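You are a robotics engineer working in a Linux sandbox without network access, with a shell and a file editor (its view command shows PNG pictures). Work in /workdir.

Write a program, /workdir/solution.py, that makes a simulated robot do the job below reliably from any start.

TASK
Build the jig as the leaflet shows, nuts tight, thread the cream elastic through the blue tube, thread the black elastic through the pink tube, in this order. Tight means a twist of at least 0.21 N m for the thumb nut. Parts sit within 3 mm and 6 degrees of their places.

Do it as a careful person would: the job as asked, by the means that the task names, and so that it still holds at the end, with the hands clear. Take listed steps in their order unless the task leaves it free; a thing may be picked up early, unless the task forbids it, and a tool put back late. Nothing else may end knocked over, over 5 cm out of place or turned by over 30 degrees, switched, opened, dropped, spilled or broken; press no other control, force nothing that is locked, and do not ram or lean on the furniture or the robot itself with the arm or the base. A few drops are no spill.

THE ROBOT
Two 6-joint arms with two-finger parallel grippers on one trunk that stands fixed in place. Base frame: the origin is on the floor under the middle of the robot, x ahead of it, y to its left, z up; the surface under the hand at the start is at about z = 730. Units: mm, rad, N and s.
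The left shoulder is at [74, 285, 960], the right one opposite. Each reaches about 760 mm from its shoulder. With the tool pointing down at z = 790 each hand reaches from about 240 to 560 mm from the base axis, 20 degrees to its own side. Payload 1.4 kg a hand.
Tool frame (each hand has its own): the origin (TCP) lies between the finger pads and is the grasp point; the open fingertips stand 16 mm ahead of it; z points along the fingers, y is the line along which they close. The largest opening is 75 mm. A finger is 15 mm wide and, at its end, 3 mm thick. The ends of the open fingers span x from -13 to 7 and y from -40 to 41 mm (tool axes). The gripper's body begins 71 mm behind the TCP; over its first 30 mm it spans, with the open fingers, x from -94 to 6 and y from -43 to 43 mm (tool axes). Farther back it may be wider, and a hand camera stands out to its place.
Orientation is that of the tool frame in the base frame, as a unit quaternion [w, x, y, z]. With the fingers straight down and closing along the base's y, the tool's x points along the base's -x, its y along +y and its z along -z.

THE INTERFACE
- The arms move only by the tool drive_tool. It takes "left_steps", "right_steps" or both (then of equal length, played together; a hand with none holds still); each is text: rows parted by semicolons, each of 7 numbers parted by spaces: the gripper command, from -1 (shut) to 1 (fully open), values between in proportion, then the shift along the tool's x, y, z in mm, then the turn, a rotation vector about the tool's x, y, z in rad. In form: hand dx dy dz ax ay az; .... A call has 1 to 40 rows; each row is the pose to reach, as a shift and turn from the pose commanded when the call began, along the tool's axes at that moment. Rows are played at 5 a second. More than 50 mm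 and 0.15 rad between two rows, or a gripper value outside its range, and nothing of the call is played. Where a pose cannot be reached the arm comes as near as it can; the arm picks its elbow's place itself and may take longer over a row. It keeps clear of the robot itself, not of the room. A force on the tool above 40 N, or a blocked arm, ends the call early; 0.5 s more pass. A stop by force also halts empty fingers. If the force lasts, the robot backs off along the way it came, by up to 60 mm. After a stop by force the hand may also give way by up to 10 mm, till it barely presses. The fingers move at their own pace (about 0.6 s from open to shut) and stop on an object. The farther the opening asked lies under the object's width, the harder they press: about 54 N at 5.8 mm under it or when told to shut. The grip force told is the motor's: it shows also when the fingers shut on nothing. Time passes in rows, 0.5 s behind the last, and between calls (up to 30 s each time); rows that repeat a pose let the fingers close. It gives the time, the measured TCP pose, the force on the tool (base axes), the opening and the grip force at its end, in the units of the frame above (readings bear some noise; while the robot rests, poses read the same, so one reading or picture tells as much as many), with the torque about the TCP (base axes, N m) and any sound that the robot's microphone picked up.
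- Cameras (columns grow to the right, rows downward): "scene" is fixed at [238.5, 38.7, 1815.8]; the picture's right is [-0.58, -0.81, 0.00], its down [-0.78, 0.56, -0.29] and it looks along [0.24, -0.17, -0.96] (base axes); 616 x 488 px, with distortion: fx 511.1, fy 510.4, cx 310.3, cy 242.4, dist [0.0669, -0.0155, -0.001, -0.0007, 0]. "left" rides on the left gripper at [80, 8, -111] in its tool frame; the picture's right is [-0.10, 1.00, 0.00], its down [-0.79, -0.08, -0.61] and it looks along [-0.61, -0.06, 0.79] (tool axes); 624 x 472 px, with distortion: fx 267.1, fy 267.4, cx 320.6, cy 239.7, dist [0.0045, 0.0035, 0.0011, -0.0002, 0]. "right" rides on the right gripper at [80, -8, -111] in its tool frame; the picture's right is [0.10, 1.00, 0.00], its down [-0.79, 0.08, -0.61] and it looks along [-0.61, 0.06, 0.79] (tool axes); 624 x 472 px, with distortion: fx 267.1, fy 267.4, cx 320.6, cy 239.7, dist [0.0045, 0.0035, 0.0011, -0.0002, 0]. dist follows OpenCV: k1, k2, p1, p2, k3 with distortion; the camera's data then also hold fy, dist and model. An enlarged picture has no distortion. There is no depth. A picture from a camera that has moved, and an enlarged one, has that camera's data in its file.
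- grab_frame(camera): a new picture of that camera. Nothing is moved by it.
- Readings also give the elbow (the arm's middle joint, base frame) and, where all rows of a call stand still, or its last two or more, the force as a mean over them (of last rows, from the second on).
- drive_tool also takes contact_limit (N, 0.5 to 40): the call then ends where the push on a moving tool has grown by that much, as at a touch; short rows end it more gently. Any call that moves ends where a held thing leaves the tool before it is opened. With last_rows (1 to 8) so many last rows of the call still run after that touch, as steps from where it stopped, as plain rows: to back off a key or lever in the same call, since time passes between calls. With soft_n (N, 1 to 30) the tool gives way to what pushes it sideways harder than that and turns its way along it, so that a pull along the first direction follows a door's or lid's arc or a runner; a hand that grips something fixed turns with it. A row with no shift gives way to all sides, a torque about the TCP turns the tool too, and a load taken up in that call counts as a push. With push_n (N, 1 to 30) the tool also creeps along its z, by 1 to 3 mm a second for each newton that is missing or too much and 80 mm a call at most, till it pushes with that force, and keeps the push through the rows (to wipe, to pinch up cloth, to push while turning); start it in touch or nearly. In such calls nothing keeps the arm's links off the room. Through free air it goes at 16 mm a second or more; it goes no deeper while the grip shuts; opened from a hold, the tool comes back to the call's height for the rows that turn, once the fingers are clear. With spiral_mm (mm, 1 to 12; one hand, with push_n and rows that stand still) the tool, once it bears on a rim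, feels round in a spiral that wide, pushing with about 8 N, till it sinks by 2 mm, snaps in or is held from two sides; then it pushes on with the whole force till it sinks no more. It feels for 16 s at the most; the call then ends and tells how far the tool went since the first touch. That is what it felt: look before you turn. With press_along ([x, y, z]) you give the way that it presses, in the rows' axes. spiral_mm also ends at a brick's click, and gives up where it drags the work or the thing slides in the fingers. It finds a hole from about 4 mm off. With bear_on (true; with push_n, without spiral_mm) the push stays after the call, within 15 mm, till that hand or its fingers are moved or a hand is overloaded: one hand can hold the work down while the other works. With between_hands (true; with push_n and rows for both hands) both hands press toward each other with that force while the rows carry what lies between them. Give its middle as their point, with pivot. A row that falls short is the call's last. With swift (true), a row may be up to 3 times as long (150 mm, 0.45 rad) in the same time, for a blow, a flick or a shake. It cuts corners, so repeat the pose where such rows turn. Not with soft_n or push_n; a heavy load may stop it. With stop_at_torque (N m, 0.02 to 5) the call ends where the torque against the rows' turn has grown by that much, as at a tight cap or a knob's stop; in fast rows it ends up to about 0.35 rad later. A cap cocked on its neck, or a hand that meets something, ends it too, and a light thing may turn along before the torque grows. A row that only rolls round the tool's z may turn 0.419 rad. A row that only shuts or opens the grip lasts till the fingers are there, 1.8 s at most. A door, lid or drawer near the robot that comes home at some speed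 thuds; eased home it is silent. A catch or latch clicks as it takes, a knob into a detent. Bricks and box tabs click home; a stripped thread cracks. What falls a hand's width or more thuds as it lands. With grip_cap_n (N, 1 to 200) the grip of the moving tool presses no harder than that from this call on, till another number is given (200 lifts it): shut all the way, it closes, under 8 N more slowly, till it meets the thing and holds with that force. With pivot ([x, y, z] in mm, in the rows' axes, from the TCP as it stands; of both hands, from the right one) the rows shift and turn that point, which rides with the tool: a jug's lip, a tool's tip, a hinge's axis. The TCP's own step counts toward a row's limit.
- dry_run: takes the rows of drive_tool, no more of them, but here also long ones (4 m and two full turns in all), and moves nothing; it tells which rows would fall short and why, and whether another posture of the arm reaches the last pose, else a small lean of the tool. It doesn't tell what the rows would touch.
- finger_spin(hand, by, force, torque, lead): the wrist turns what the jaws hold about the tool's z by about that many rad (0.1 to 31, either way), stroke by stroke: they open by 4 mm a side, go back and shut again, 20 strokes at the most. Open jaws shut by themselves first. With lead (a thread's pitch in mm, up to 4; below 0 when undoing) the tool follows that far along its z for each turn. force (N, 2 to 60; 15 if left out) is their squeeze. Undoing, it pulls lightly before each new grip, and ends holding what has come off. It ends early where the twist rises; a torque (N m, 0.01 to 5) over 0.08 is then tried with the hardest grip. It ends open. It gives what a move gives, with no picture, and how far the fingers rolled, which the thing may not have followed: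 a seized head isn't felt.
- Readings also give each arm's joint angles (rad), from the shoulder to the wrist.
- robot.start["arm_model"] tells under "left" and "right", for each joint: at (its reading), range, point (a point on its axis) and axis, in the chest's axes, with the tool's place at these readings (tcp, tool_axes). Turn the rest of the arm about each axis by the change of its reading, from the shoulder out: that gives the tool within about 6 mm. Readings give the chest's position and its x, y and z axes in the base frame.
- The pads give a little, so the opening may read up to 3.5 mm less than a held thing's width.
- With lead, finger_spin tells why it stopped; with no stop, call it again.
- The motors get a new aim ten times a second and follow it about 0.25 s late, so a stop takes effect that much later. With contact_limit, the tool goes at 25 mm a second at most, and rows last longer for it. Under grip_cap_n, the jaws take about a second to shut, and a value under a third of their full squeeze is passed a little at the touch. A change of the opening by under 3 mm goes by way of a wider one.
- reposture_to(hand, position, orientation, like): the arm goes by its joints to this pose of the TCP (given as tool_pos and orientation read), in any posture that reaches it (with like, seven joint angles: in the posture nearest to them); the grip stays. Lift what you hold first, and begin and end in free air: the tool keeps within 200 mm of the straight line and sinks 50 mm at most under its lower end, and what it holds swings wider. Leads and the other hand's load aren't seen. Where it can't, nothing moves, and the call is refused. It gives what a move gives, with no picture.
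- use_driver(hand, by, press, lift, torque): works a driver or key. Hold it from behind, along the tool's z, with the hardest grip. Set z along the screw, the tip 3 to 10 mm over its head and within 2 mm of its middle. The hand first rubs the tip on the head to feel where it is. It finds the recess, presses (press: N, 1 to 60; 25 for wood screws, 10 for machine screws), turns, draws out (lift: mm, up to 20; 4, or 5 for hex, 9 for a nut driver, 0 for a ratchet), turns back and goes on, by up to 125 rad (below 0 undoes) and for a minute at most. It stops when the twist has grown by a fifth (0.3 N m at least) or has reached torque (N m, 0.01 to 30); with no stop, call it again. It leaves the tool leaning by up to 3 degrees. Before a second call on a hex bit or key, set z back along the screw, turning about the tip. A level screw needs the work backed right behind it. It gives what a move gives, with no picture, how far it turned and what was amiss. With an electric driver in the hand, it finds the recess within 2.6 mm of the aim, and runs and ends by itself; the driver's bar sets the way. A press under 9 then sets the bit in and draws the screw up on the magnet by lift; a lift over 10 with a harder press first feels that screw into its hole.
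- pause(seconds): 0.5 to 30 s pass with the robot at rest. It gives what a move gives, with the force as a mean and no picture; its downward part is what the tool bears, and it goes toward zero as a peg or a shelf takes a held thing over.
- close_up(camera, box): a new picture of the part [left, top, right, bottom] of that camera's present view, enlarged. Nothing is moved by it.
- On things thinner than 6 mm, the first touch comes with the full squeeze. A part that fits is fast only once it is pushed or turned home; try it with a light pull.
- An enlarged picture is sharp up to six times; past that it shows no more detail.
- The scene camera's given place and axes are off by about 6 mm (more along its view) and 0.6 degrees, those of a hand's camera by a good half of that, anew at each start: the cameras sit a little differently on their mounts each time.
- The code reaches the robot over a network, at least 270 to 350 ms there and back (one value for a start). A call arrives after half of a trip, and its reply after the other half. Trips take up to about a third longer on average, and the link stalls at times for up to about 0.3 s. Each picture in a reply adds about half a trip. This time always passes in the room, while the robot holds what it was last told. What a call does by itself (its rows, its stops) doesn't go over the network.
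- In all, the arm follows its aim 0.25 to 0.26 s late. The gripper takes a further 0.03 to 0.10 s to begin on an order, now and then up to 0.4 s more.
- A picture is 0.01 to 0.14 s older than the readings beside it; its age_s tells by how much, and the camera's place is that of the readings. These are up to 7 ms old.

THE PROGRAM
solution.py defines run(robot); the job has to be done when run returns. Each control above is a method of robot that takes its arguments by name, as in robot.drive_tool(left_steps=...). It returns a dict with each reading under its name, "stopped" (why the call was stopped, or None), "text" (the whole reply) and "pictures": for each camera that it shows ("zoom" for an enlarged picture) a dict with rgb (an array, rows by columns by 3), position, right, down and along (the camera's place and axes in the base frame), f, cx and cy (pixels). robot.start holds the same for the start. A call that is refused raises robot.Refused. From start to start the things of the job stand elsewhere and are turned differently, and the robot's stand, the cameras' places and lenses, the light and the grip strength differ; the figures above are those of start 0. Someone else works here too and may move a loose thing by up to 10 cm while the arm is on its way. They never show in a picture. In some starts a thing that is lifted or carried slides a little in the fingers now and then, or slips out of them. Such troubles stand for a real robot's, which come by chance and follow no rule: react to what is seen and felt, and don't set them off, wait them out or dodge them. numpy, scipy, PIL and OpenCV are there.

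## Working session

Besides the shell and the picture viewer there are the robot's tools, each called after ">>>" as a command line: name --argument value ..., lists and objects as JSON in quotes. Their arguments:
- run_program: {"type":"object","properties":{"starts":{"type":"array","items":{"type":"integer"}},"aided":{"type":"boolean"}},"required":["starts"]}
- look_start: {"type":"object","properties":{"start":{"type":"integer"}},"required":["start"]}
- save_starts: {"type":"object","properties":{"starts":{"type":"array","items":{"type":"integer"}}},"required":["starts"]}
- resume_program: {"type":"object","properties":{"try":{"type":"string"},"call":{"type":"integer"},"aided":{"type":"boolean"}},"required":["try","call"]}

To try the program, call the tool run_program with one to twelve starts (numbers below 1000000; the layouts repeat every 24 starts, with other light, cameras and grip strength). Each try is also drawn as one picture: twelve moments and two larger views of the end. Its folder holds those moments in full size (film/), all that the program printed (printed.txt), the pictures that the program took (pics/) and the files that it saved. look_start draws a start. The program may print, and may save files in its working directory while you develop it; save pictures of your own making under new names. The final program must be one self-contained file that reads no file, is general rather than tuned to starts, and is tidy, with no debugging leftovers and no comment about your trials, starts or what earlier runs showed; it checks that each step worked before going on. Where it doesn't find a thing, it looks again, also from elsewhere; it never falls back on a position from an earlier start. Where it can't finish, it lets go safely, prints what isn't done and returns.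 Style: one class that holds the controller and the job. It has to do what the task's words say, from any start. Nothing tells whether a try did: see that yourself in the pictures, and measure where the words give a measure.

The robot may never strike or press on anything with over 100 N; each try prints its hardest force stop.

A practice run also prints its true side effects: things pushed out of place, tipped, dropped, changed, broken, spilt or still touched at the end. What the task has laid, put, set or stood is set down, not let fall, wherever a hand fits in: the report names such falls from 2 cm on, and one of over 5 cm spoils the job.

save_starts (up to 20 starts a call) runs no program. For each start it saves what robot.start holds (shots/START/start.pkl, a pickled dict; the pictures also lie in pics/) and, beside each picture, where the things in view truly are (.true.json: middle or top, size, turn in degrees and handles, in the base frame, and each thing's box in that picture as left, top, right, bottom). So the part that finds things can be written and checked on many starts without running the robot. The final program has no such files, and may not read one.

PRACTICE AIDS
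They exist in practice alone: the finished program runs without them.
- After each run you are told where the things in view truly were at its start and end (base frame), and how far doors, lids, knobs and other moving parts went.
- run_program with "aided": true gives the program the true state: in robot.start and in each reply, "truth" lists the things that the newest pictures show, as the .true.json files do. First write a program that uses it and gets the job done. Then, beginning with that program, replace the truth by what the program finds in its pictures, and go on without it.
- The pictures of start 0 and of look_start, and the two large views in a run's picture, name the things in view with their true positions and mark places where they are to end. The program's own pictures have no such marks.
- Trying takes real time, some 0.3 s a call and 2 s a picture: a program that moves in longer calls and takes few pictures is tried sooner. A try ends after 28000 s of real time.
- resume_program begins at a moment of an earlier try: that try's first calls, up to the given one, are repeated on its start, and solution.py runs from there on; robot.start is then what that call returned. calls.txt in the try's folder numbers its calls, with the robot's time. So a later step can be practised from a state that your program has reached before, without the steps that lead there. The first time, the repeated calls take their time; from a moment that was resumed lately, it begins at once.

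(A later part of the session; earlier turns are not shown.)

```bash
cd /workdir; cat dev/thread.py
```

```text
    # ------------------------------------------------------------ taking a bodkin

    def spot_bodkin(self, hand, kind, area):
        """Look that area of the table over for a bodkin. Gives it as a part, roughly placed."""
        for attempt in range(3):
            views, found = self.scan(hand, area, *SCAN_SHIFTS[attempt]), []
            for view in views:
                spots = view.on_level(np.argwhere(view.own >= 0)[:, ::-1], TABLE + 5).reshape(*view.own.shape, 3)
                region = view.within(spots, (220, 720), (-670, 370))
                streak = find_streak(view, kind, region, view.cam[2, 3] - TABLE + 30)
                if streak is not None:
                    tip, rear = sorted(view.on_level(streak[0], TABLE + 5), key=lambda p: p @ self.frame[:3, 1])
                    T = pose(rz(azimuth(tip - rear)), (tip + rear) / 2)
                    found.append((abs(np.linalg.norm(tip - rear) - 150), T))
            short, T = min(found, key=lambda f: f[0], default=(np.inf, None))
            if short < (25, 60, 110)[attempt]:
                self.parts = [p for p in self.parts if p.kind != kind] + [Part(kind, T)]
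                self.map_table(views, area)
                return self.parts[-1]
        raise Trouble("the " + NAMES[kind] + " wasn't found")

    def blank_nuts(self, view, frame):
        for nut in self.of_kind("nut"):
            view.own |= view.silhouette(nut.shape, inv(frame) @ nut.T, 4)

    def streak_of(self, view, part, T, leeway, frame=np.eye(4)):
        """The bodkin's streak near T, in a view that is posed in that frame."""
        if part.kind == "yellow":
            self.blank_nuts(view, frame)
        depths = apply(inv(view.cam) @ T, [[75, 0, 0], [-75, 0, 0]])[:, 2]
        return find_streak(view, part.kind, view.silhouette(part.shape, T, leeway), np.maximum(depths, 80))

    def measure_bodkin(self, hand, part):
        """Fix a lying bodkin's pose from aside and from above. Gives the last view, or None."""
        sightings, ahead, others = [], 0.5, self.things(part)
        for steep in (0.7, 1.35):
            sides = [azimuth(part.T[:3, 0]) + s * np.pi / 2 for s in (-1, 1)]
            toward = min(sides, key=lambda a: heading(a) @ heading(bearing(hand, part.T[:3, 3])[0]))
            self.viewpoint(hand, part.T[:3, 3], 230, toward, steep)
            view = self.look(hand, apply(part.T, part.shape.corners), 45)
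            streak = self.streak_of(view, part, part.T, 45)
            if streak is None:
                return None
            sightings.append((view, streak[0]))
            part.T, misfit = fit_bodkin(sightings, part.T, [30, 30, 8, 0.1, 0.4], 0, others, 1.5)
            ahead += tip_ahead(view, part.kind, part.T, streak)
            say("bodkin", part.T, np.degrees([azimuth(part.T[:3, 0]), part.T[2, 0]]), "misfit", misfit, "slimmer", ahead)
        low = -75 * np.sign(part.T[2, 0])
        heights = apply(part.T, [[low, 0, 0], [-low, 0, 0]])[:, 2] - TABLE
        if heights[0] < 8.5:
            flat = heights[1] < 10.5
            T = pose(rz(azimuth(part.T[:3, 0])), part.T[:3, 3]) if flat else part.T
            T = moved(T, (TABLE + 2.5 - apply(T, [low, 0, 0])[2]) * UP)
            part.T = fit_bodkin(sightings, T, [30, 30, 0.01, 1e-4 if flat else 0.1, 0.4], low, others, 1.5)[0]
        if ahead < 0:
            part.T = part.T @ pose(rz(np.pi))
        return view if misfit < 4 else None

    def bodkin_grasp(self, hand, part, view, places, tilts, turns=(0.0,)):
        """The best way to pinch the bodkin with the fingertips' corners, at one of these places along it and
        with the camera toward its rear, turned by one of turns: tool pose and opening, or None."""
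        T, points, ranked = part.T, self.obstacles(hand, part), []
        pitch, wood, bare = np.arcsin(T[2, 0]), view.colour("wood"), view.colour("table")
        for place, place_cost in places:
            touch = apply(T, [place, 0, 0])
            touch[2] = max(TABLE - 1.5, touch[2] - 8.5)
            for turn in turns:
                skew = abs(wrap(turn, np.pi))
                for opening in np.array([26, 17]) + 25 * skew:
                    for tilt in tilts:
                        R = hand_frame(azimuth(T[:3, 0]) + np.pi + turn,
                                       np.clip(tilt - pitch * np.cos(turn), -0.85, 0.3))
                        G = pose(R, touch - R @ [7 * (tilt < -0.1), 0, 16])
                        reach = min(self.slack(hand, moved(G, z * UP)) for z in (0, 45))
                        if reach < 0.06:
                            continue
                        feet = np.array([touch + x * heading(azimuth(R[:, 0])) + s * y * R[:, 1]
                                         for x in np.arange(-13, 12, 3.0) for s in (-1, 1)
                                         for y in np.arange(opening / 2 - 2, opening / 2 + 9, 2.0)])
                        uv = view.project(np.column_stack([feet[:, :2], np.full(len(feet), TABLE + 8)]))
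                        blocked = (view.at(wood, uv) > 0.5).mean() * (touch[2] < TABLE + 14)
                        cost = place_cost + 100 * blocked + 12 * (view.at(bare, uv) < 0.3).mean() + 4 * skew
                        if blocked < 0.05:
                            ranked.append((cost + (opening < 20) - 10 * min(reach, 0.25), G, opening))
        for _, G, opening in sorted(ranked, key=lambda r: r[0]):
            if min(self.clearance(hand, moved(G, z * UP), points, opening, TABLE - 20) for z in (0, 20, 40)) > 4:
                return G, opening
        return None

    def pinch(self, hand, part, grasp):
        """Take the bodkin up, once a look from over the grasp shows it still there. Out of a pipe it is drawn back."""
        G, self.opening[hand] = grasp
        before = part.T
        self.travel(hand, moved(G, 42 * UP), hold=3)
        view = self.look(hand, apply(part.T, part.shape.corners), 15)
        streak = self.streak_of(view, part, part.T, 14)
        if streak is None:
            return False
        part.T, misfit = fit_bodkin([(view, streak[0])], part.T, [3, 6, 0.5, 0.002, 0.05], -75, self.things(part), 1.5)
        say("pinch", untwist(inv(before) @ part.T) * [1, 1, 1, 57, 57, 57], "misfit", misfit)
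        if misfit > 5 or gap(before, part.T)[0] > 12:
            return False
        G = pose(G[:3, :3], np.r_[apply(part.T @ inv(before), G[:3, 3])[:2], G[2, 3]])
        tips = [apply(inv(self.lane(y)) @ part.T, [75, 0, 0]) for y in (-LANE_Y, LANE_Y)]
        depth = max(tip[0] + 58 if np.hypot(*tip[1:]) < 18 else 0 for tip in tips)
        return self.close_on(hand, part, G, -depth * part.T[:3, 0] if depth > 0 else 30 * UP)

    def handy_spot(self, hand, part):
        """A bare spot near by for the held bodkin, turned as far as may be to how the left hand takes it. Or None."""
        points, ranked = self.obstacles(hand), []
        low = apply(inv(self.in_hand[hand]), [0, 0, 16])[2]
        for x in range(300, 680, 20):
            for y in range(-40, 220, 20):
                spot = apply(self.frame, [x, y, TABLE + max(2.5, -low)])
                for yaw in np.radians(np.arange(-180, 180, 20)) if 290 < spot[0] < 530 else ():
                    T = pose(rz(yaw), spot)
                    line = apply(T, [(s, 0, 0) for s in range(-90, 80, 15)])
                    room, askew = min(self.room_at(line).min(), 30), max(abs(wrap(yaw + np.radians(70))) - 0.55, 0)
                    if room >= 15:
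                        cost = 0.1 * gap(T, part.T)[0] + 10 * gap(T, part.T)[1] - room
                        cost += 15 * sum(gap(T, earlier)[0] < 40 for earlier in self.laid)
                        if askew:
                            cost += 40 + 30 * askew + 0.3 * max(bearing(hand, T[:3, 3])[1] - 420, 0)
                        ranked.append((cost, askew, T, line))
        for _, askew, T, line in sorted(ranked, key=lambda r: r[0]):
            G, again = T @ inv(self.in_hand[hand]), T @ pose(hand_frame(np.pi, -0.75), [-70, 0, 15])
            if (min(self.slack(hand, G), self.slack(hand, moved(G, 40 * UP))) > 0.06
                    and (askew or self.slack(hand, again) > 0.25) and self.spare(line, part).min() > 25
                    and self.clearance(hand, G, points, 30, TABLE - 20) > 8):
                self.laid.append(T)
                return T
        return None

    def take_bodkin(self, kind, tilt):
        """Take the bodkin by its rear end with the left hand, so that it lies level when the hand has that tilt."""
        hand = "left"
        if self.held[hand]:
            self.put_down(hand)
        part = (self.of_kind(kind) or [None])[0]
        for _ in range(10):
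            part = part or self.spot_bodkin(hand, kind, "bodkins")
            view = self.measure_bodkin(hand, part)
            if view is None:
                part = None
                continue
            grasp = self.bodkin_grasp(hand, part, view, [(-63, 0), (-66, 1), (-60, 1)], [tilt], (0, -0.15, 0.15))
            if grasp is not None:
                if self.pinch(hand, part, grasp):
                    return part
                continue
            turns = [a + b for a in (0, np.pi) for b in (0, -0.3, 0.3, -0.6, 0.6, -0.9, 0.9)]
            grasp = self.bodkin_grasp(hand, part, view, [(x, abs(x + 20) / 40) for x in range(-65, 56, 15)],
                                      [0, -0.3, -0.6, -0.85], turns)
            if grasp is None:
                if not self.rake(hand, part):
                    raise Trouble("the " + NAMES[kind] + " can't be reached")
                part = None
            elif self.pinch(hand, part, grasp):
                self.put_down(hand)
        raise Trouble("the " + NAMES[kind] + " couldn't be taken up")

    # ------------------------------------------------------------ threading

    def lane(self, y):
        """The middle of a pipe, with x along it the way that the bodkin goes."""
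        B = self.cal.base()
        return B @ pose(rz(exit_side(B)), [0, y, AXIS_Z])

    def lane_view(self, hand, y, points, steep=None):
        """That camera's view of the jig and these points, posed in the lane's axes by the base itself.
        Without steep, from where the hand is."""
        L = self.lane(y)
        points = np.vstack([apply(self.cal.base(), SHAPES["base"].corners), apply(L, points)])
        if steep is not None:
            along, across = apply(inv(L), points)[:, 0], apply(inv(L), self.cal.base()[:3, 3])[1]
            target = apply(L, [(along.min() + along.max()) / 2, across, -15])
            toward = azimuth(self.cal.base()[:3, 0]) + robot_side(self.cal.base())
            self.viewpoint(hand, target, max(250, np.ptp(along)), toward, steep)
        view = self.look(hand, points, 22)
        base = self.base_in(view, 0.3)
        if base is None:
            self.look_at_base(hand)
            raise Trouble("the jig wasn't seen where it had been")
        view.cam = inv(base @ inv(self.cal.base()) @ self.lane(y)) @ view.cam
        return view

    def watch_bodkin(self, hand, part, y, guess, spread, steeps, ends):
        """The bodkin's pose in the lane's axes, by its tip or by both ends, or None where it isn't seen."""
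        jig = [(self.jig(), inv(self.lane(y)) @ self.cal.base())]
        shown = [[85, 0, 0], [-85 if ends > 1 or guess[0, 3] > 0 else -15, 0, 0]]
        sightings = []
        for steep in steeps:
            view = self.lane_view(hand, y, apply(guess, shown), steep)
            ahead = guess @ pose(None, [40 * (0 < guess[0, 3] < 60), 0, 0])
            streak = self.streak_of(view, part, ahead, 4 * spread[1] + 4, self.lane(y))
            if streak is None:
                return None
            sightings.append((view, streak[0]))
        T, misfit = fit_bodkin(sightings, guess, spread, 60, jig, 0.5, ends)
        say("watch", apply(T, [75, 0, 0]), np.degrees([azimuth(T[:3, 0]), T[2, 0]]), "was", apply(guess, [75, 0, 0]), "misfit", misfit)
        return T if misfit < 3 else None

    def aim_bodkin(self, part, y):
        """Bring the held bodkin onto the pipe's axis, its tip just short of the mouth, guided by the right camera."""
        hand = "left"
        self.travel(hand, self.lane(y) @ pose(None, [-150, 0, 8]) @ inv(self.in_hand[hand]))
        wanted, spread, steeps = pose(None, [-130, 0, 0]), [8, 6, 8, 0.08, 0.04], (1.3, 0.55)
        for _ in range(5):
            self.check_hold(hand)
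            guess = inv(self.lane(y)) @ self.tool(hand) @ self.in_hand[hand]
            seen = self.watch_bodkin("right", part, y, guess, spread, steeps, 1)
            if seen is None and len(steeps) > 1:
                break
            if seen is not None:
                self.in_hand[hand] = inv(self.tool(hand)) @ self.lane(y) @ seen
                off = np.linalg.norm(apply(seen, [[75, 0, 0], [0, 0, 0]])[:, 1:], axis=1)
                if off[0] < 3 and off[1] < 4:
                    return
            if seen is None or len(steeps) == 1 and gap(seen, guess)[0] > 4:
                spread, steeps = [8, 6, 8, 0.08, 0.04], (1.3, 0.55)
                continue
            G = self.lane(y) @ wanted @ inv(self.in_hand[hand])
            self.line(hand, G, step=10, hold=3)
            axis, point = self.lane(y)[:3, 0], apply(self.in_hand[hand], [50, 0, 0])
            self.settle(hand, G, point=point, weights=np.eye(3) - 0.8 * np.outer(axis, axis))
            spread, steeps = [3, 2, 3, 0.03, 0.01], (None,)
        raise Trouble("the " + NAMES[part.kind] + " couldn't be aimed at the pipe")

    def push_bodkin(self, y):
        """Push the aimed bodkin along the pipe. Where it catches, it is drawn back: False."""
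        hand = "left"
        L, points = self.lane(y), self.obstacles(hand)
        start = (inv(L) @ self.tool(hand) @ self.in_hand[hand])[0, 3]
        way = [L @ pose(None, [x, 0, -1.5]) @ inv(self.in_hand[hand]) for x in np.arange(start, 12, 2.0)]
        way = [G for G in way if hand_distance(apply(inv(G), points), self.width(hand)).min() > 2]
        first = [way[1], way[1]]
        for leg in np.array_split(way, 5):
            done, first = self.follow(hand, first + list(leg[::-4][::-1]), hold=3), []
            self.check_hold(hand)
            short = (leg[-1][:3, 3] - self.tool(hand)[:3, 3]) @ L[:3, 0]
            say("pushed", inv(L) @ self.tool(hand) @ self.in_hand[hand], "short", short, np.array(self.reply["left_contact_force"]))
            if not done or short > 9:
                self.line(hand, moved(way[0], -15 * L[:3, 0]))
                return False
        return True

    def feed(self, kind, y):
        """Push the bodkin into the pipe with the left hand till its tip stands out at the far end."""
        hand = "left"
        self.park("right")
        tilt = max((-0.68, -0.62, -0.74, -0.8), key=lambda t: min(
            0.25, *(self.slack(hand, self.lane(y) @ pose(hand_frame(np.pi, t), [x, 0, 10])) for x in (-225, -60))))
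        part = self.take_bodkin(kind, tilt)
        for _ in range(3):
            self.aim_bodkin(part, y)
            self.park("right", 0.1, 290, 960)
            if self.push_bodkin(y):
                self.nod(hand, 4)
                self.let_go(hand, 22, 45 * UP - 45 * self.lane(y)[:3, 0])
                return self.fed.add(kind)
        raise Trouble("the " + NAMES[kind] + " didn't go into the pipe")

    def drawing_grasps(self, hand, part, y):
        """Ways to take a bodkin that stands out of the pipe at y; it costs where a pull would end short."""
        seen, grasps = inv(self.lane(y)) @ part.T, []
        along = self.lane(y) if seen[0, 3] < 80 else part.T
        for farther in (0, 3, 6, 9, 20):
            place = max(57 - seen[0, 3], -20 if self.pull == LONG_PULL else -55) + farther
            for tilt in (0.1, 0, -0.1, -0.2, -0.35, -0.5) if place < 60 or not farther else ():
                R = hand_frame(azimuth(-along[:3, 0]), tilt - np.arcsin(along[2, 0]))
                G = pose(R, apply(part.T, [place, 0, 0]) - R @ [0, 0, 9])
                G = moved(G, max(TABLE + 15 - G[2, 3], 0) * UP)
                way = self.pull_way(hand, y, seen, inv(G) @ part.T)
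                if len(way) > 2:
                    grasps.append((G, 23, 10 * abs(tilt) + 0.5 * farther + 0.3 * (DRAWN - way[-1][0, 3])))
        return grasps

    def pull_way(self, hand, y, seen, grip):
        """The bodkin's poses in the lane's axes, out of the pipe and down on the table, as far as the arm reaches."""
        low = max(-apply(inv(grip), [0, 0, 16])[2], 0)
        way = [pose(None, [x, 0, -3]) for x in np.arange(seen[0, 3] + 8, 135, 14.0)]
        way += straight(way[-1] if way else seen, pose(None, [DRAWN, 0, low - AXIS_Z]), 12)
        reached = [self.slack(hand, self.lane(y) @ moved(T, 8 * UP) @ inv(grip)) > 0.04 for T in way]
        return way if all(reached) else [T for T in way[:reached.index(False)] if T[0, 3] < 95]

    def draw(self, part, y):
        """Take the bodkin where it stands out, draw the elastic through and lay the bodkin down."""
        hand = self.builder
        for steeps in ((1.2, 0.55), (1.2, 0.55), (1.2, 0.55), (1.35, 0.85)) * 2:
            guess = inv(self.lane(y)) @ part.T
            inside = guess[0, 3] < 40
            if inside:
                guess = pose(None, [guess[0, 3], 0, -7])
            spread = [20, 2, 1.5, 0.02, 0.02] if inside else [40, 10, 15, 0.25, 0.2]
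            seen = self.watch_bodkin(hand, part, y, guess, spread, steeps, 1 if inside else 2)
            if inside and (seen is None or seen[0, 3] < -8):
                self.fed.remove(part.kind)
                raise Trouble("the " + NAMES[part.kind] + " doesn't stand out of the pipe")
            if seen is None:
                part = self.spot_bodkin(hand, part.kind, "kit")
                continue
            part.T = self.lane(y) @ seen
            if seen[0, 3] > DRAWN - 25:
                return
            choice = self.best_grasp(hand, self.drawing_grasps(hand, part, y), self.obstacles(hand, part), 60)
            if choice is None or choice[0] < 1:
                raise Trouble("the " + NAMES[part.kind] + " can't be reached")
            _, G, self.opening[hand] = choice
            grip = inv(self.lane(y)) @ G
            self.travel(hand, moved(G, 60 * UP), hold=3)
            view = self.lane_view(hand, y, apply(seen, [[85, 0, 0]]))
            L = level(self.cal.camera(hand, view.joints) @ inv(view.cam), self.lane(y))
            part.T = L @ seen
            if self.close_on(hand, part, L @ grip, 2 * UP):
                way = self.pull_way(hand, y, seen, self.in_hand[hand])
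                self.follow(hand, [L @ T @ inv(self.in_hand[hand]) for T in way], touching=True, hold=3)
                self.check_hold(hand)
                self.let_go(hand, 26, 60 * UP)
        raise Trouble("the " + NAMES[part.kind] + " couldn't be drawn through")

    def thread(self, y):
        """Thread the elastic that belongs there through the lane at y, and see that it hangs out of both ends."""
        hand, other, kind = self.builder, OTHER[self.builder], THREADS[y]
        if not self.calibrated[other]:
            self.park(hand)
            self.calibrate(other)
            if other == "left":
                self.find_tips(other)
        if kind not in self.fed:
            self.feed(kind, y)
        self.park(other)
        self.draw(self.of_kind(kind)[0], y)
        mouths = [pose(rz(turn), 44 * heading(turn) - 2 * UP) for turn in (0, np.pi)]
        for steep in (1.3, 1.0, 0.7):
            view = self.lane_view(hand, y, [[-130, 0, -58], [130, 0, -58]], steep)
            self.blank_nuts(view, self.lane(y))
            say("strands", *[strand_across(view, kind, T, range(16, 46, 4), 0.65)[-3] for T in mouths])
            mouths = [T for T in mouths if strand_across(view, kind, T, range(16, 46, 4), 0.65)[-3] < 0.35]
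            if not mouths:
                return
        raise Trouble("the elastic isn't seen at both ends of its pipe")
```

```bash
cd /workdir; cat dev/job.py dev/plan.py dev/consts.py
```

```text
class Job:
    """The controller of both arms, and the job. A step raises Trouble where its check fails, and is begun again."""

    def __init__(self, robot):
        self.robot, self.reply = robot, robot.start
        self.lens = {h: {k: robot.start["pictures"][h][k] for k in ("f", "cx", "cy")} for h in SIDE}
        self.cal = Calibration({h: inv(self.reading(h)) @ camera_pose(robot.start["pictures"][h]) for h in SIDE})
        self.aim = {h: self.joints(h) for h in SIDE}
        self.lag = {h: np.zeros(6) for h in SIDE}
        self.opening = {h: 75.0 for h in SIDE}
        self.tint = {h: None for h in SIDE}
        self.calibrated = {h: False for h in SIDE}
        self.held = {h: None for h in SIDE}
        self.in_hand = {h: None for h in SIDE}
        self.frame, self.builder, self.pull, self.margin = np.eye(4), "right", LONG_PULL, 0.15
        self.parts, self.base_known, self.front_known, self.rounds, self.site = [], False, False, 0, None
        self.room = np.full(GRID.shape[:2], 1e3)
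        self.free = {area: np.zeros(GRID.shape[:2], bool) for area in SCAN}
        self.fixtures = {area: np.zeros((0, 3)) for area in SCAN}
        self.rack = np.zeros(GRID.shape[:2], bool)
        self.fed, self.laid = set(), []

    # ------------------------------------------------------------ readings

    def reading(self, hand):
        w, x, y, z = self.reply[hand + "_orientation"]
        return pose(Rotation.from_quat([x, y, z, w]).as_matrix(), self.reply[hand + "_tool_pos"])

    def joints(self, hand):
        q = inverse(hand, self.reading(hand))
        return np.delete(self.reply[hand + "_joint angles"], 2) if q is None else q

    def tool(self, hand):
        return self.cal.tool(hand, self.joints(hand))

    def width(self, hand):
        return self.reply[hand + "_width"]

    # ------------------------------------------------------------ moving

    def play(self, hand, aims, hold=2, step=46.0, **options):
        """Send the motors through these joint aims. False where the rows were cut short."""
        poses, last = [], self.aim[hand]
        for aim in aims:
            far, turn = gap(forward(hand, last), forward(hand, aim))
            n = int(max(far / step, turn / 0.135)) + 1
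            poses += [last + (aim - last) * (i + 1) / n for i in range(n)]
            last = aim
        poses += [last] * hold
        for first in range(0, len(poses), 40):
            back, chunk = inv(forward(hand, self.aim[hand])), poses[first:first + 40]
            rows = [[self.opening[hand] / 37.5 - 1, *untwist(back @ forward(hand, q))] for q in chunk]
            text = ";".join(" ".join("%.4f" % v for v in row) for row in rows)
            self.reply = self.robot.drive_tool(**{hand + "_steps": text}, **options)
            self.aim[hand] = chunk[-1]
            if self.reply["stopped"] or "out of reach" in self.reply["text"]:
                self.resync(hand)
                self.check_hold(hand)
                return False
        return True

    def resync(self, hand):
        self.aim[hand], self.lag[hand] = self.joints(hand), np.zeros(6)

    def follow(self, hand, poses, touching=False, **options):
        """Pass through true tool poses, each joint's aim leading by what its friction holds back."""
        q, lag, aims = self.joints(hand), self.lag[hand], []
        for T in poses:
            goal = self.cal.readings(hand, T)
            if goal is None:
                raise Trouble("a pose is out of reach")
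            lag, q = np.clip(lag + 20 * (goal - q), *BAND), goal
            aims.append(goal + lag)
        self.lag[hand] = lag
        done = self.play(hand, aims, **options)
        if done and not touching:
            self.aim[hand] = self.aim[hand] + 0.5 * np.clip(self.joints(hand) - q, -0.02, 0.02)
        return done

    def line(self, hand, T, step=30.0, **options):
        return self.follow(hand, straight(self.tool(hand), T, step), **options)

    def settle(self, hand, T, within=1.0, point=(0, 0, 10), weights=np.eye(3), tries=4, lever=60.0):
        """Trim the pose. Joints stick and jump, so only those are moved that gain more than they scatter."""

        def miss(q):
            now = self.cal.tool(hand, q)
            return np.r_[weights @ (apply(T, point) - apply(now, point)), lever * rotvec(T[:3, :3] @ now[:3, :3].T)]

        for _ in range(tries):
            q, lag = self.joints(hand), self.lag[hand]
            error = miss(q)
            if np.linalg.norm(error[:3]) > 14:
                break
            J = np.column_stack([(error - miss(q + 1e-4 * e)) / 1e-4 for e in np.eye(6)])
            least, choice = max(error @ error - within ** 2, 0), None
            for bits in range(1, 64):
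                used = np.array([bits >> i & 1 for i in range(6)], bool)
                change = np.zeros(6)
                change[used] = np.linalg.lstsq(J[:, used], error, rcond=None)[0]
                scatter = JUMP * used * np.where(change * lag > 0, 1.0, 1.3)
                left = np.sum((error - J @ change) ** 2) + np.sum((J * scatter) ** 2) * 0.6
                if left < least:
                    least, choice = left, change
            if choice is None:
                break
            self.lag[hand] = np.where(choice == 0, lag, np.where(choice > 0, BAND[1], BAND[0]))
            self.play(hand, [self.aim[hand] + choice + 0.85 * (self.lag[hand] - lag)], hold=2)
        return np.linalg.norm(miss(self.joints(hand))[:3])

    def land(self, hand, aim):
        """Come down on this aim with every joint from a set side, as then friction stops them alike each time."""
        self.play(hand, [aim + BACK_OFF, aim + BACK_OFF, aim])
        self.lag[hand] = np.where(BACK_OFF > 0, *BAND)

    def swing(self, hand, joint, point):
        """The way (mm per rad) that a point of the tool takes when this joint alone turns."""
        turned = self.cal.tool(hand, self.joints(hand) + 1e-3 * np.eye(6)[joint])
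        return (apply(turned, point) - apply(self.tool(hand), point)) * 1e3

    def nudge(self, hand, joint, change, rows=2):
        """Turn one joint alone: with the others at rest, the tool's way is known."""
        start, lag = self.aim[hand], 0.4 * self.lag[hand]
        lag[joint] = BAND[int(change > 0), joint]
        change, self.lag[hand] = change * np.eye(6)[joint] + lag - self.lag[hand], lag
        return self.play(hand, [start + change * (i + 1) / rows for i in range(rows)], hold=3)

    def nod(self, hand, depth):
        self.nudge(hand, SHOULDER, -depth / self.swing(hand, SHOULDER, (0, 0, 10))[2])

    def fingers(self, hand, opening, **options):
        self.opening[hand] = float(np.clip(opening, 0, 75))
        self.play(hand, [], hold=2, **options)
        return self.width(hand)

    # ------------------------------------------------------------ finding a way

    def things(self, *skip):
        """Shape and pose of all that is known to lie about."""
        found = [(p.shape, p.T) for p in self.parts if p not in skip and p not in self.held.values()]
        return found + ([(SHAPES["base"], self.cal.base())] if self.base_known and "base" not in skip else [])

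    def obstacles(self, hand, *skip):
        other = self.tool(OTHER[hand])
        points = [apply(T, shape.cloud) for shape, T in self.things(*skip)]
        points += [*self.fixtures.values(), apply(other, HAND.cloud[::6]), apply(other, hand_corners(75))]
        return np.vstack(points)

    def clearance(self, hand, T, points, opening=None, floor=TABLE):
        """Least distance of the hand at T, and of what it holds, from the points, the floor and the trunk."""
        opening = self.width(hand) if opening is None else opening
        corners = apply(T, hand_corners(opening))
        room = min(corners[:, 2].min() - floor, body_distance(hand, T, corners), 40.0)
        local = apply(inv(T), points[np.abs(points - T[:3, 3]).max(1) < 260])
        near = local[(np.abs(local - [0, 0, -90]) < [145, 105, 150]).all(1)]
        if len(near):
            room = min(room, hand_distance(near, opening).min())
        if self.held[hand]:
            shape, grip = self.held[hand].shape, self.in_hand[hand]
            near = apply(inv(grip), local[np.abs(local - grip[:3, 3]).max(1) < shape.radius + 40])
            room = min(room, apply(T @ grip, shape.corners)[:, 2].min() - floor, shape.distance(near).min(initial=40))
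        return room

    def slack(self, hand, T):
        q = self.cal.readings(hand, T)
        return -1.0 if q is None else min(slack(hand, T), slack(hand, forward(hand, q)))

    def leeway(self, hand, T):
        """The joints' slack, with 10 mm to the robot's own body counting like 0.1 rad."""
        return min(self.slack(hand, T), body_distance(hand, T, apply(T, hand_corners(50))) / 100)

    def raised(self, hand, T, height):
        """T lifted till the hand and its load are above that height, and drawn in as far as reach demands."""
        low = apply(T, hand_corners(self.width(hand)))[:, 2].min()
        if self.held[hand]:
            low = min(low, apply(T @ self.in_hand[hand], self.held[hand].shape.corners)[:, 2].min())
        inward = -heading(bearing(hand, T[:3, 3])[0])
        for pull in (0, 20, 45, 80, 120, -30, -60, -100):
            up = moved(T, max(height - low, 0) * UP + pull * inward)
            if self.leeway(hand, up) > 0.03:
                return up
        return T

    def sweep(self, hand, A, B):
        """Poses from A to B with all joints turning evenly."""
        a, b = inverse(hand, A), inverse(hand, B)
        if a is None or b is None:
            return straight(A, B)
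        fine = [forward(hand, a + (b - a) * t) for t in np.linspace(0, 1, 9)]
        far, turn = np.max([gap(x, y) for x, y in zip(fine, fine[1:])], 0) * 8
        n = int(max(far / 38, turn / 0.12)) + 1
        return [forward(hand, a + (b - a) * (i + 1) / n) for i in range(n)]

    def route(self, hand, goal):
        """The lowest way to the goal that keeps clear of everything known."""
        start, points = self.tool(hand), self.obstacles(hand)
        ends = [(T, self.clearance(hand, T, points)) for T in (start, goal)]
        best, best_room = None, -np.inf
        for height in (0, 765, 800, 850, 885, 920, None):
            stops = [self.raised(hand, T, 885 if height is None else height) for T in (start, goal)]
            if height is None:
                midway = bearing(hand, start[:3, 3] / 2 + goal[:3, 3] / 2)[0]
                stops.insert(1, post(hand, -SIDE[hand] * midway, 320, 980))
            path = straight(start, stops[0], 30)
            for A, B in zip(stops, stops[1:]):
                path += self.sweep(hand, A, B)
            path += straight(stops[-1], goal, 30)
            room = np.inf
            for A, B in zip([start] + path, path):
                for T in (between(A, B, 0.5), B):
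                    wanted = min([18] + [spare - 1 + 0.12 * gap(T, end)[0] for end, spare in ends])
                    room = min(room, self.clearance(hand, T, points) - wanted, 1e3 * self.slack(hand, T) + 40)
                if room <= best_room:
                    break
            if room > best_room:
                best, best_room = path, room
            if room >= 0:
                break
        if best_room < -12:
            raise Trouble("no clear way for the " + hand + " arm")
        return [B for A, B in zip([start] + best, best) if max(gap(A, B)) > 1e-3] or [goal]

    def travel(self, hand, goal, **options):
        for _ in range(2):
            if self.follow(hand, self.route(hand, goal), **options):
                return
            self.line(hand, self.raised(hand, self.tool(hand), 860))
        raise Trouble("the " + hand + " arm was stopped on its way")

    def park(self, hand, outward=0.45, reach=260, height=990):
        self.travel(hand, post(hand, outward - SIDE[hand] * azimuth(self.frame[:3, 0]), reach, height), hold=0)

    # ------------------------------------------------------------ looking

    def look(self, hand, points=None, margin=20.0):
        """A picture of the hand's camera, enlarged on the points with that much (mm) around them."""
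        lens, size = self.lens[hand], np.array([624.0, 472.0])
        lo, hi = np.zeros(2), size
        if points is not None:
            near = apply(inv(self.cal.camera(hand, self.joints(hand))), np.reshape(points, (-1, 3)))
            depth = np.maximum(near[:, 2:], 40)
            uv, pad = lens["f"] * near[:, :2] / depth + [lens["cx"], lens["cy"]], lens["f"] * margin / depth
            lo, hi = np.clip((uv - pad).min(0), 0, size), np.clip((uv + pad).max(0), 0, size)
            half = size * np.clip(((hi - lo) / size).max(), 1 / 6, 1) / 2
            middle = np.clip((lo + hi) / 2, half, size - half)
            lo, hi = middle - half, middle + half
        picture = self.robot.close_up(camera=hand, box=[int(round(v)) for v in (*lo, *hi)])["pictures"]["zoom"]
        q = inverse(hand, camera_pose(picture) @ inv(self.cal.given[hand]))
        q = self.joints(hand) if q is None else q
        view = View(picture, hand, q, self.width(hand), self.cal.mount(hand), self.cal.camera(hand, q),
                    self.tint[hand], self.frame)
        if self.tint[hand] is None:
            self.tint[hand] = view.table
        return view

    def repose(self, view):
        view.cam, view.mount = self.cal.camera(view.hand, view.joints), self.cal.mount(view.hand)

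    def viewpoint(self, hand, target, distance, toward=None, steep=0.95):
        """Go where the camera sees the target from about that elevation, and from the azimuth toward."""
        q, points, choices = self.joints(hand), self.obstacles(hand), []
        for side in bearing(hand, target)[0] + np.pi + np.linspace(-1.8, 1.8, 13):
            for tilt in np.radians([-55, -40, -25, -10, 5, 20, 35]):
                for lean in (0, -0.4, 0.4):
                    T = look_pose(hand, target, side, tilt, distance, lean)
                    goal = inverse(hand, T)
                    if goal is not None:
                        eye = unit(apply(T, [80, 0, -111]) - target)
                        cost = 0.25 * np.abs(goal - q).max() + 2 * abs(np.arcsin(eye[2]) - steep) + 0.3 * abs(lean)
                        if toward is not None:
                            cost += 1.5 * abs(wrap(azimuth(eye) - toward)) * np.cos(steep)
                        choices.append((cost, T))
        for _, T in sorted(choices, key=lambda c: c[0]):
            if self.slack(hand, T) > 0.06 and self.clearance(hand, T, points) > 20:
                return self.travel(hand, T)
        raise Trouble("no place to look from")

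    def jig(self):
        """The base's shape with all that sits in it."""
        return SHAPES["base"].carrying([(p.shape, p.seat) for p in self.parts if p.seat is not None])

    def base_in(self, view, doubt=0.0):
        """Take in a sight of the base. Gives its pose as this view has it, or None."""
        others = [(p.shape, p.T) for p in self.parts if p.seat is None and p not in self.held.values()]
        fit = find_base(view, self.jig(), self.cal.base(), doubt, others + self.loads(), self.calibrated[view.hand])
        if fit.score < 0.5:
            return None
        seen = inv(view.cam) @ fit.T
        if self.cal.see_base(view, fit) > 5:
            self.cal.set_base(fit.T, 10.0)
            self.cal.see_base(view, fit)
        self.repose(view)
        for part in self.parts:
            if part.seat is not None:
                part.T = self.cal.base() @ part.seat
        return view.cam @ seen

    def loads(self):
        return [(self.held[h].shape, self.tool(h) @ self.in_hand[h]) for h in SIDE if self.held[h]]

    def check_hold(self, hand):
        """Raise where the fingers have lost their part."""
        part = self.held[hand]
        if part and self.width(hand) < 0.5 * GRIPPED[part.kind]:
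            part.T = self.tool(hand) @ self.in_hand[hand]
            part.T[2, 3] = TABLE + 20
            self.held[hand] = None
            raise Trouble("the " + NAMES[part.kind] + " slipped out of the fingers")


def level(T, like):
    """T with no more tilt than like has."""
    return pose(rz(rotvec(T[:3, :3] @ like[:3, :3].T)[2]) @ like[:3, :3], T[:3, 3])


def facing(T, G, kind):
    """The same pose of a symmetric part, told so that its y is the closing line and its length leads to the camera."""
    R = G[:3, :3].T @ T[:3, :3]
    if kind in BODKINS:
        return T
    if kind == "bar":
        return T @ pose(max([np.eye(3), rx(np.pi), ry(np.pi), rz(np.pi)], key=lambda C: np.trace((R @ C)[:2, :2])))
    flip = rx(np.pi) if kind != "nut" and R[0, 2] < 0 else np.eye(3)
    return T @ pose(flip @ rz(np.arctan2(-(R @ flip)[1, 0], (R @ flip)[1, 1])))


def squared(grip, kind):
    """The pose in the hand that the flat pads force on a part: centred, its long axis across the closing line."""
    long = 0 if kind in ("bar", *BODKINS) else 2
    axis = grip[:3, long]
    flat = unit(axis * [1, 0, 1])
    turn = rot(np.cross(axis, flat) / np.sinc(np.arccos(np.clip(axis @ flat, -1, 1)) / np.pi))
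    pad = np.array([0, 0, 10.0])
    return pose(turn @ grip[:3, :3], (pad + turn @ (grip[:3, 3] - pad)) * [1, 0, 1])


FOOTPRINT = np.array([(x, y, 0) for x in np.linspace(-65, 65, 9) for y in np.linspace(-80, 80, 11)])


def in_the_way(cloud, way):
    """Whether the base, at any of these poses, comes near the points."""
    return any((np.abs(apply(inv(B), cloud)[:, :2]) < [65 + 24, 80 + 24]).all(1).any() for B in way)


def drag_path(A, B):
    """The base's poses from A to B; it turns mostly toward the end."""
    n = len(straight(A, B, 15))
    return [pose(between(A, B, t ** 1.5)[:3, :3], between(A, B, t)[:3, 3]) for t in np.arange(1, n + 1) / n]


def exit_side(B):
    """Azimuth, in the base's own axes, of the pipes' end that is toward the robot's right."""
    return 0.0 if B[1, 0] < 0 else np.pi


def robot_side(B):
    """Azimuth, in the base's own axes, of its long side's direction that is toward the robot."""
    return -np.pi / 2 * np.sign(B[:2, 1] @ B[:2, 3])


def lane_seat(y, side=0.0, lean=0.0):
    """A tube's or pipe's pose in the base, its axis toward side, rolled away from the studs by lean."""
    return pose(rx(-np.sign(y) * lean) @ hand_frame(side, np.pi / 2), [0, y, AXIS_Z])


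def tube_poses(y, side):
    """The hand's usual poses, in the base's axes, when it lays a tube."""
    T = lane_seat(y, side, TUBE_LEAN) @ pose(ry(np.radians(-55)), [10, 0, 0])
    return [T, moved(T, 55 * UP)]


def pipe_poses(y):
    """The hand's usual poses, in the base's axes, when it slides a pipe in."""
    return [pose(hand_frame(0, tilt), [x, y, z]) for x, z, tilt in
            ((-120, 80, 0.44), (-118, 66, 0.44), (-88, 66, 0.44), (-57, 66, 0.44), (-85, 100, 0), (-50, 54, 0))]


KIT = {"blue": 1, "pink": 1, "pipe": 2, "bar": 2, "nut": 2}
NAMES = {"blue": "blue tube", "pink": "pink tube", "pipe": "guide pipe", "bar": "clamp bar", "nut": "thumb nut",
         "red": "cream elastic's bodkin", "yellow": "black elastic's bodkin"}
BODKINS = ("red", "yellow")
TUBES, THREADS = {-LANE_Y: "blue", LANE_Y: "pink"}, {-LANE_Y: "red", LANE_Y: "yellow"}
GRIPPED = {"blue": 44, "pink": 44, "pipe": 25, "bar": 12, "nut": 16, "red": 4.5, "yellow": 4.5}
# Spots, in the table's axes, that a hand looks at to see the kit's side of the table, or the bodkins' side.
SCAN = {"kit": [(420, -475), (600, -560), (650, -180), (420, -125)], "bodkins": [(460, 300), (635, 125), (400, 40)]}
SCAN_SHIFTS = ((0, 0), (-0.13, 0), (0.13, 25), (-0.13, -25), (0.13, -25), (-0.13, 25))
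# Places that the base is seen from, by the building arm and by the other: side and tilt (degrees), lean, distance.
NEAR_SIGHTS = [(180, -45, 0, 320), (100, -10, -0.45, 300), (100, 25, -0.35, 300), (180, -22, 0, 300),
               (260, -10, 0.45, 300), (260, 25, 0.35, 300)]
FAR_SIGHTS = [(140, -22, -0.35, 300), (100, -35, -0.35, 300), (240, -10, 0.7, 300), (200, -58, 0.35, 310),
              (240, -58, 0.1, 320), (120, -20, -0.7, 460), (240, -50, 0.7, 520), (235, -58, 0.7, 440)]
LEEWAYS = sorted(np.mgrid[-20:21:20, -30:21:10, -0.4:0.41:0.2, -40:121:40].reshape(4, -1).T,
                 key=lambda v: np.linalg.norm(v / [25, 12, 0.4, 50]))
# A pipe's way into its tube, leg by leg: the x that its front has to pass, then three ways to get there, as stops of
# the front (x, height over the axis, pitch). The last leg lifts the fingertips toward the top of the near rail.
PIPE_LEGS = [(-45, [], [], []), (-18, [(-24, -0.5), (-12, 0)], [(-12, 0)], [(-12, 0)]),
             (26.5, [(0, 3, 0.02), (14, 6, 0.03), (31, 7, 0.03)],
              [(20, 8, 0.02), (20, 11, 0.02), (32, 11, 0.02)], [(20, 12, 0.02), (20, 15, 0.02), (33, 15, 0.02)])]
BAR_TURNS = (-0.12, 0.12, -0.25, 0.25, -0.4, 0.4)
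# How far from the jig's middle the arm has to reach to draw a bodkin out in one pull, and in two.
LONG_PULL, SHORT_PULL = 270, 115
DRAWN = 175  # from the jig's middle to that of a bodkin that has drawn its elastic through
TUBE_LEAN = 0.22
TIGHT = 0.33  # N m as read, which holds up to 0.1 N m of the wrist's own friction
# How far a fitted part may be off its seat: spread of the fit, and shifts along its own z to begin from.
SEAT_SEARCH = {"blue": ([1.5, 1.5, 2, 0.03, 0.03, 1e-3], (0,)), "pink": ([1.5, 1.5, 2, 0.03, 0.03, 1e-3], (0,)),
               "pipe": ([0.8, 0.8, 2, 0.01, 0.01, 1e-3], (0, 3, -3, -6, -9, -12, -15)),
               "bar": ([0.8, 0.8, 1.5, 0.02, 0.02, 0.1], (0, -3, -7, -12, -18)),
               "nut": ([0.3, 0.3, 1.2, 0.005, 0.005, 1e-3], (0, 2.5, 5, 7.5))}
```

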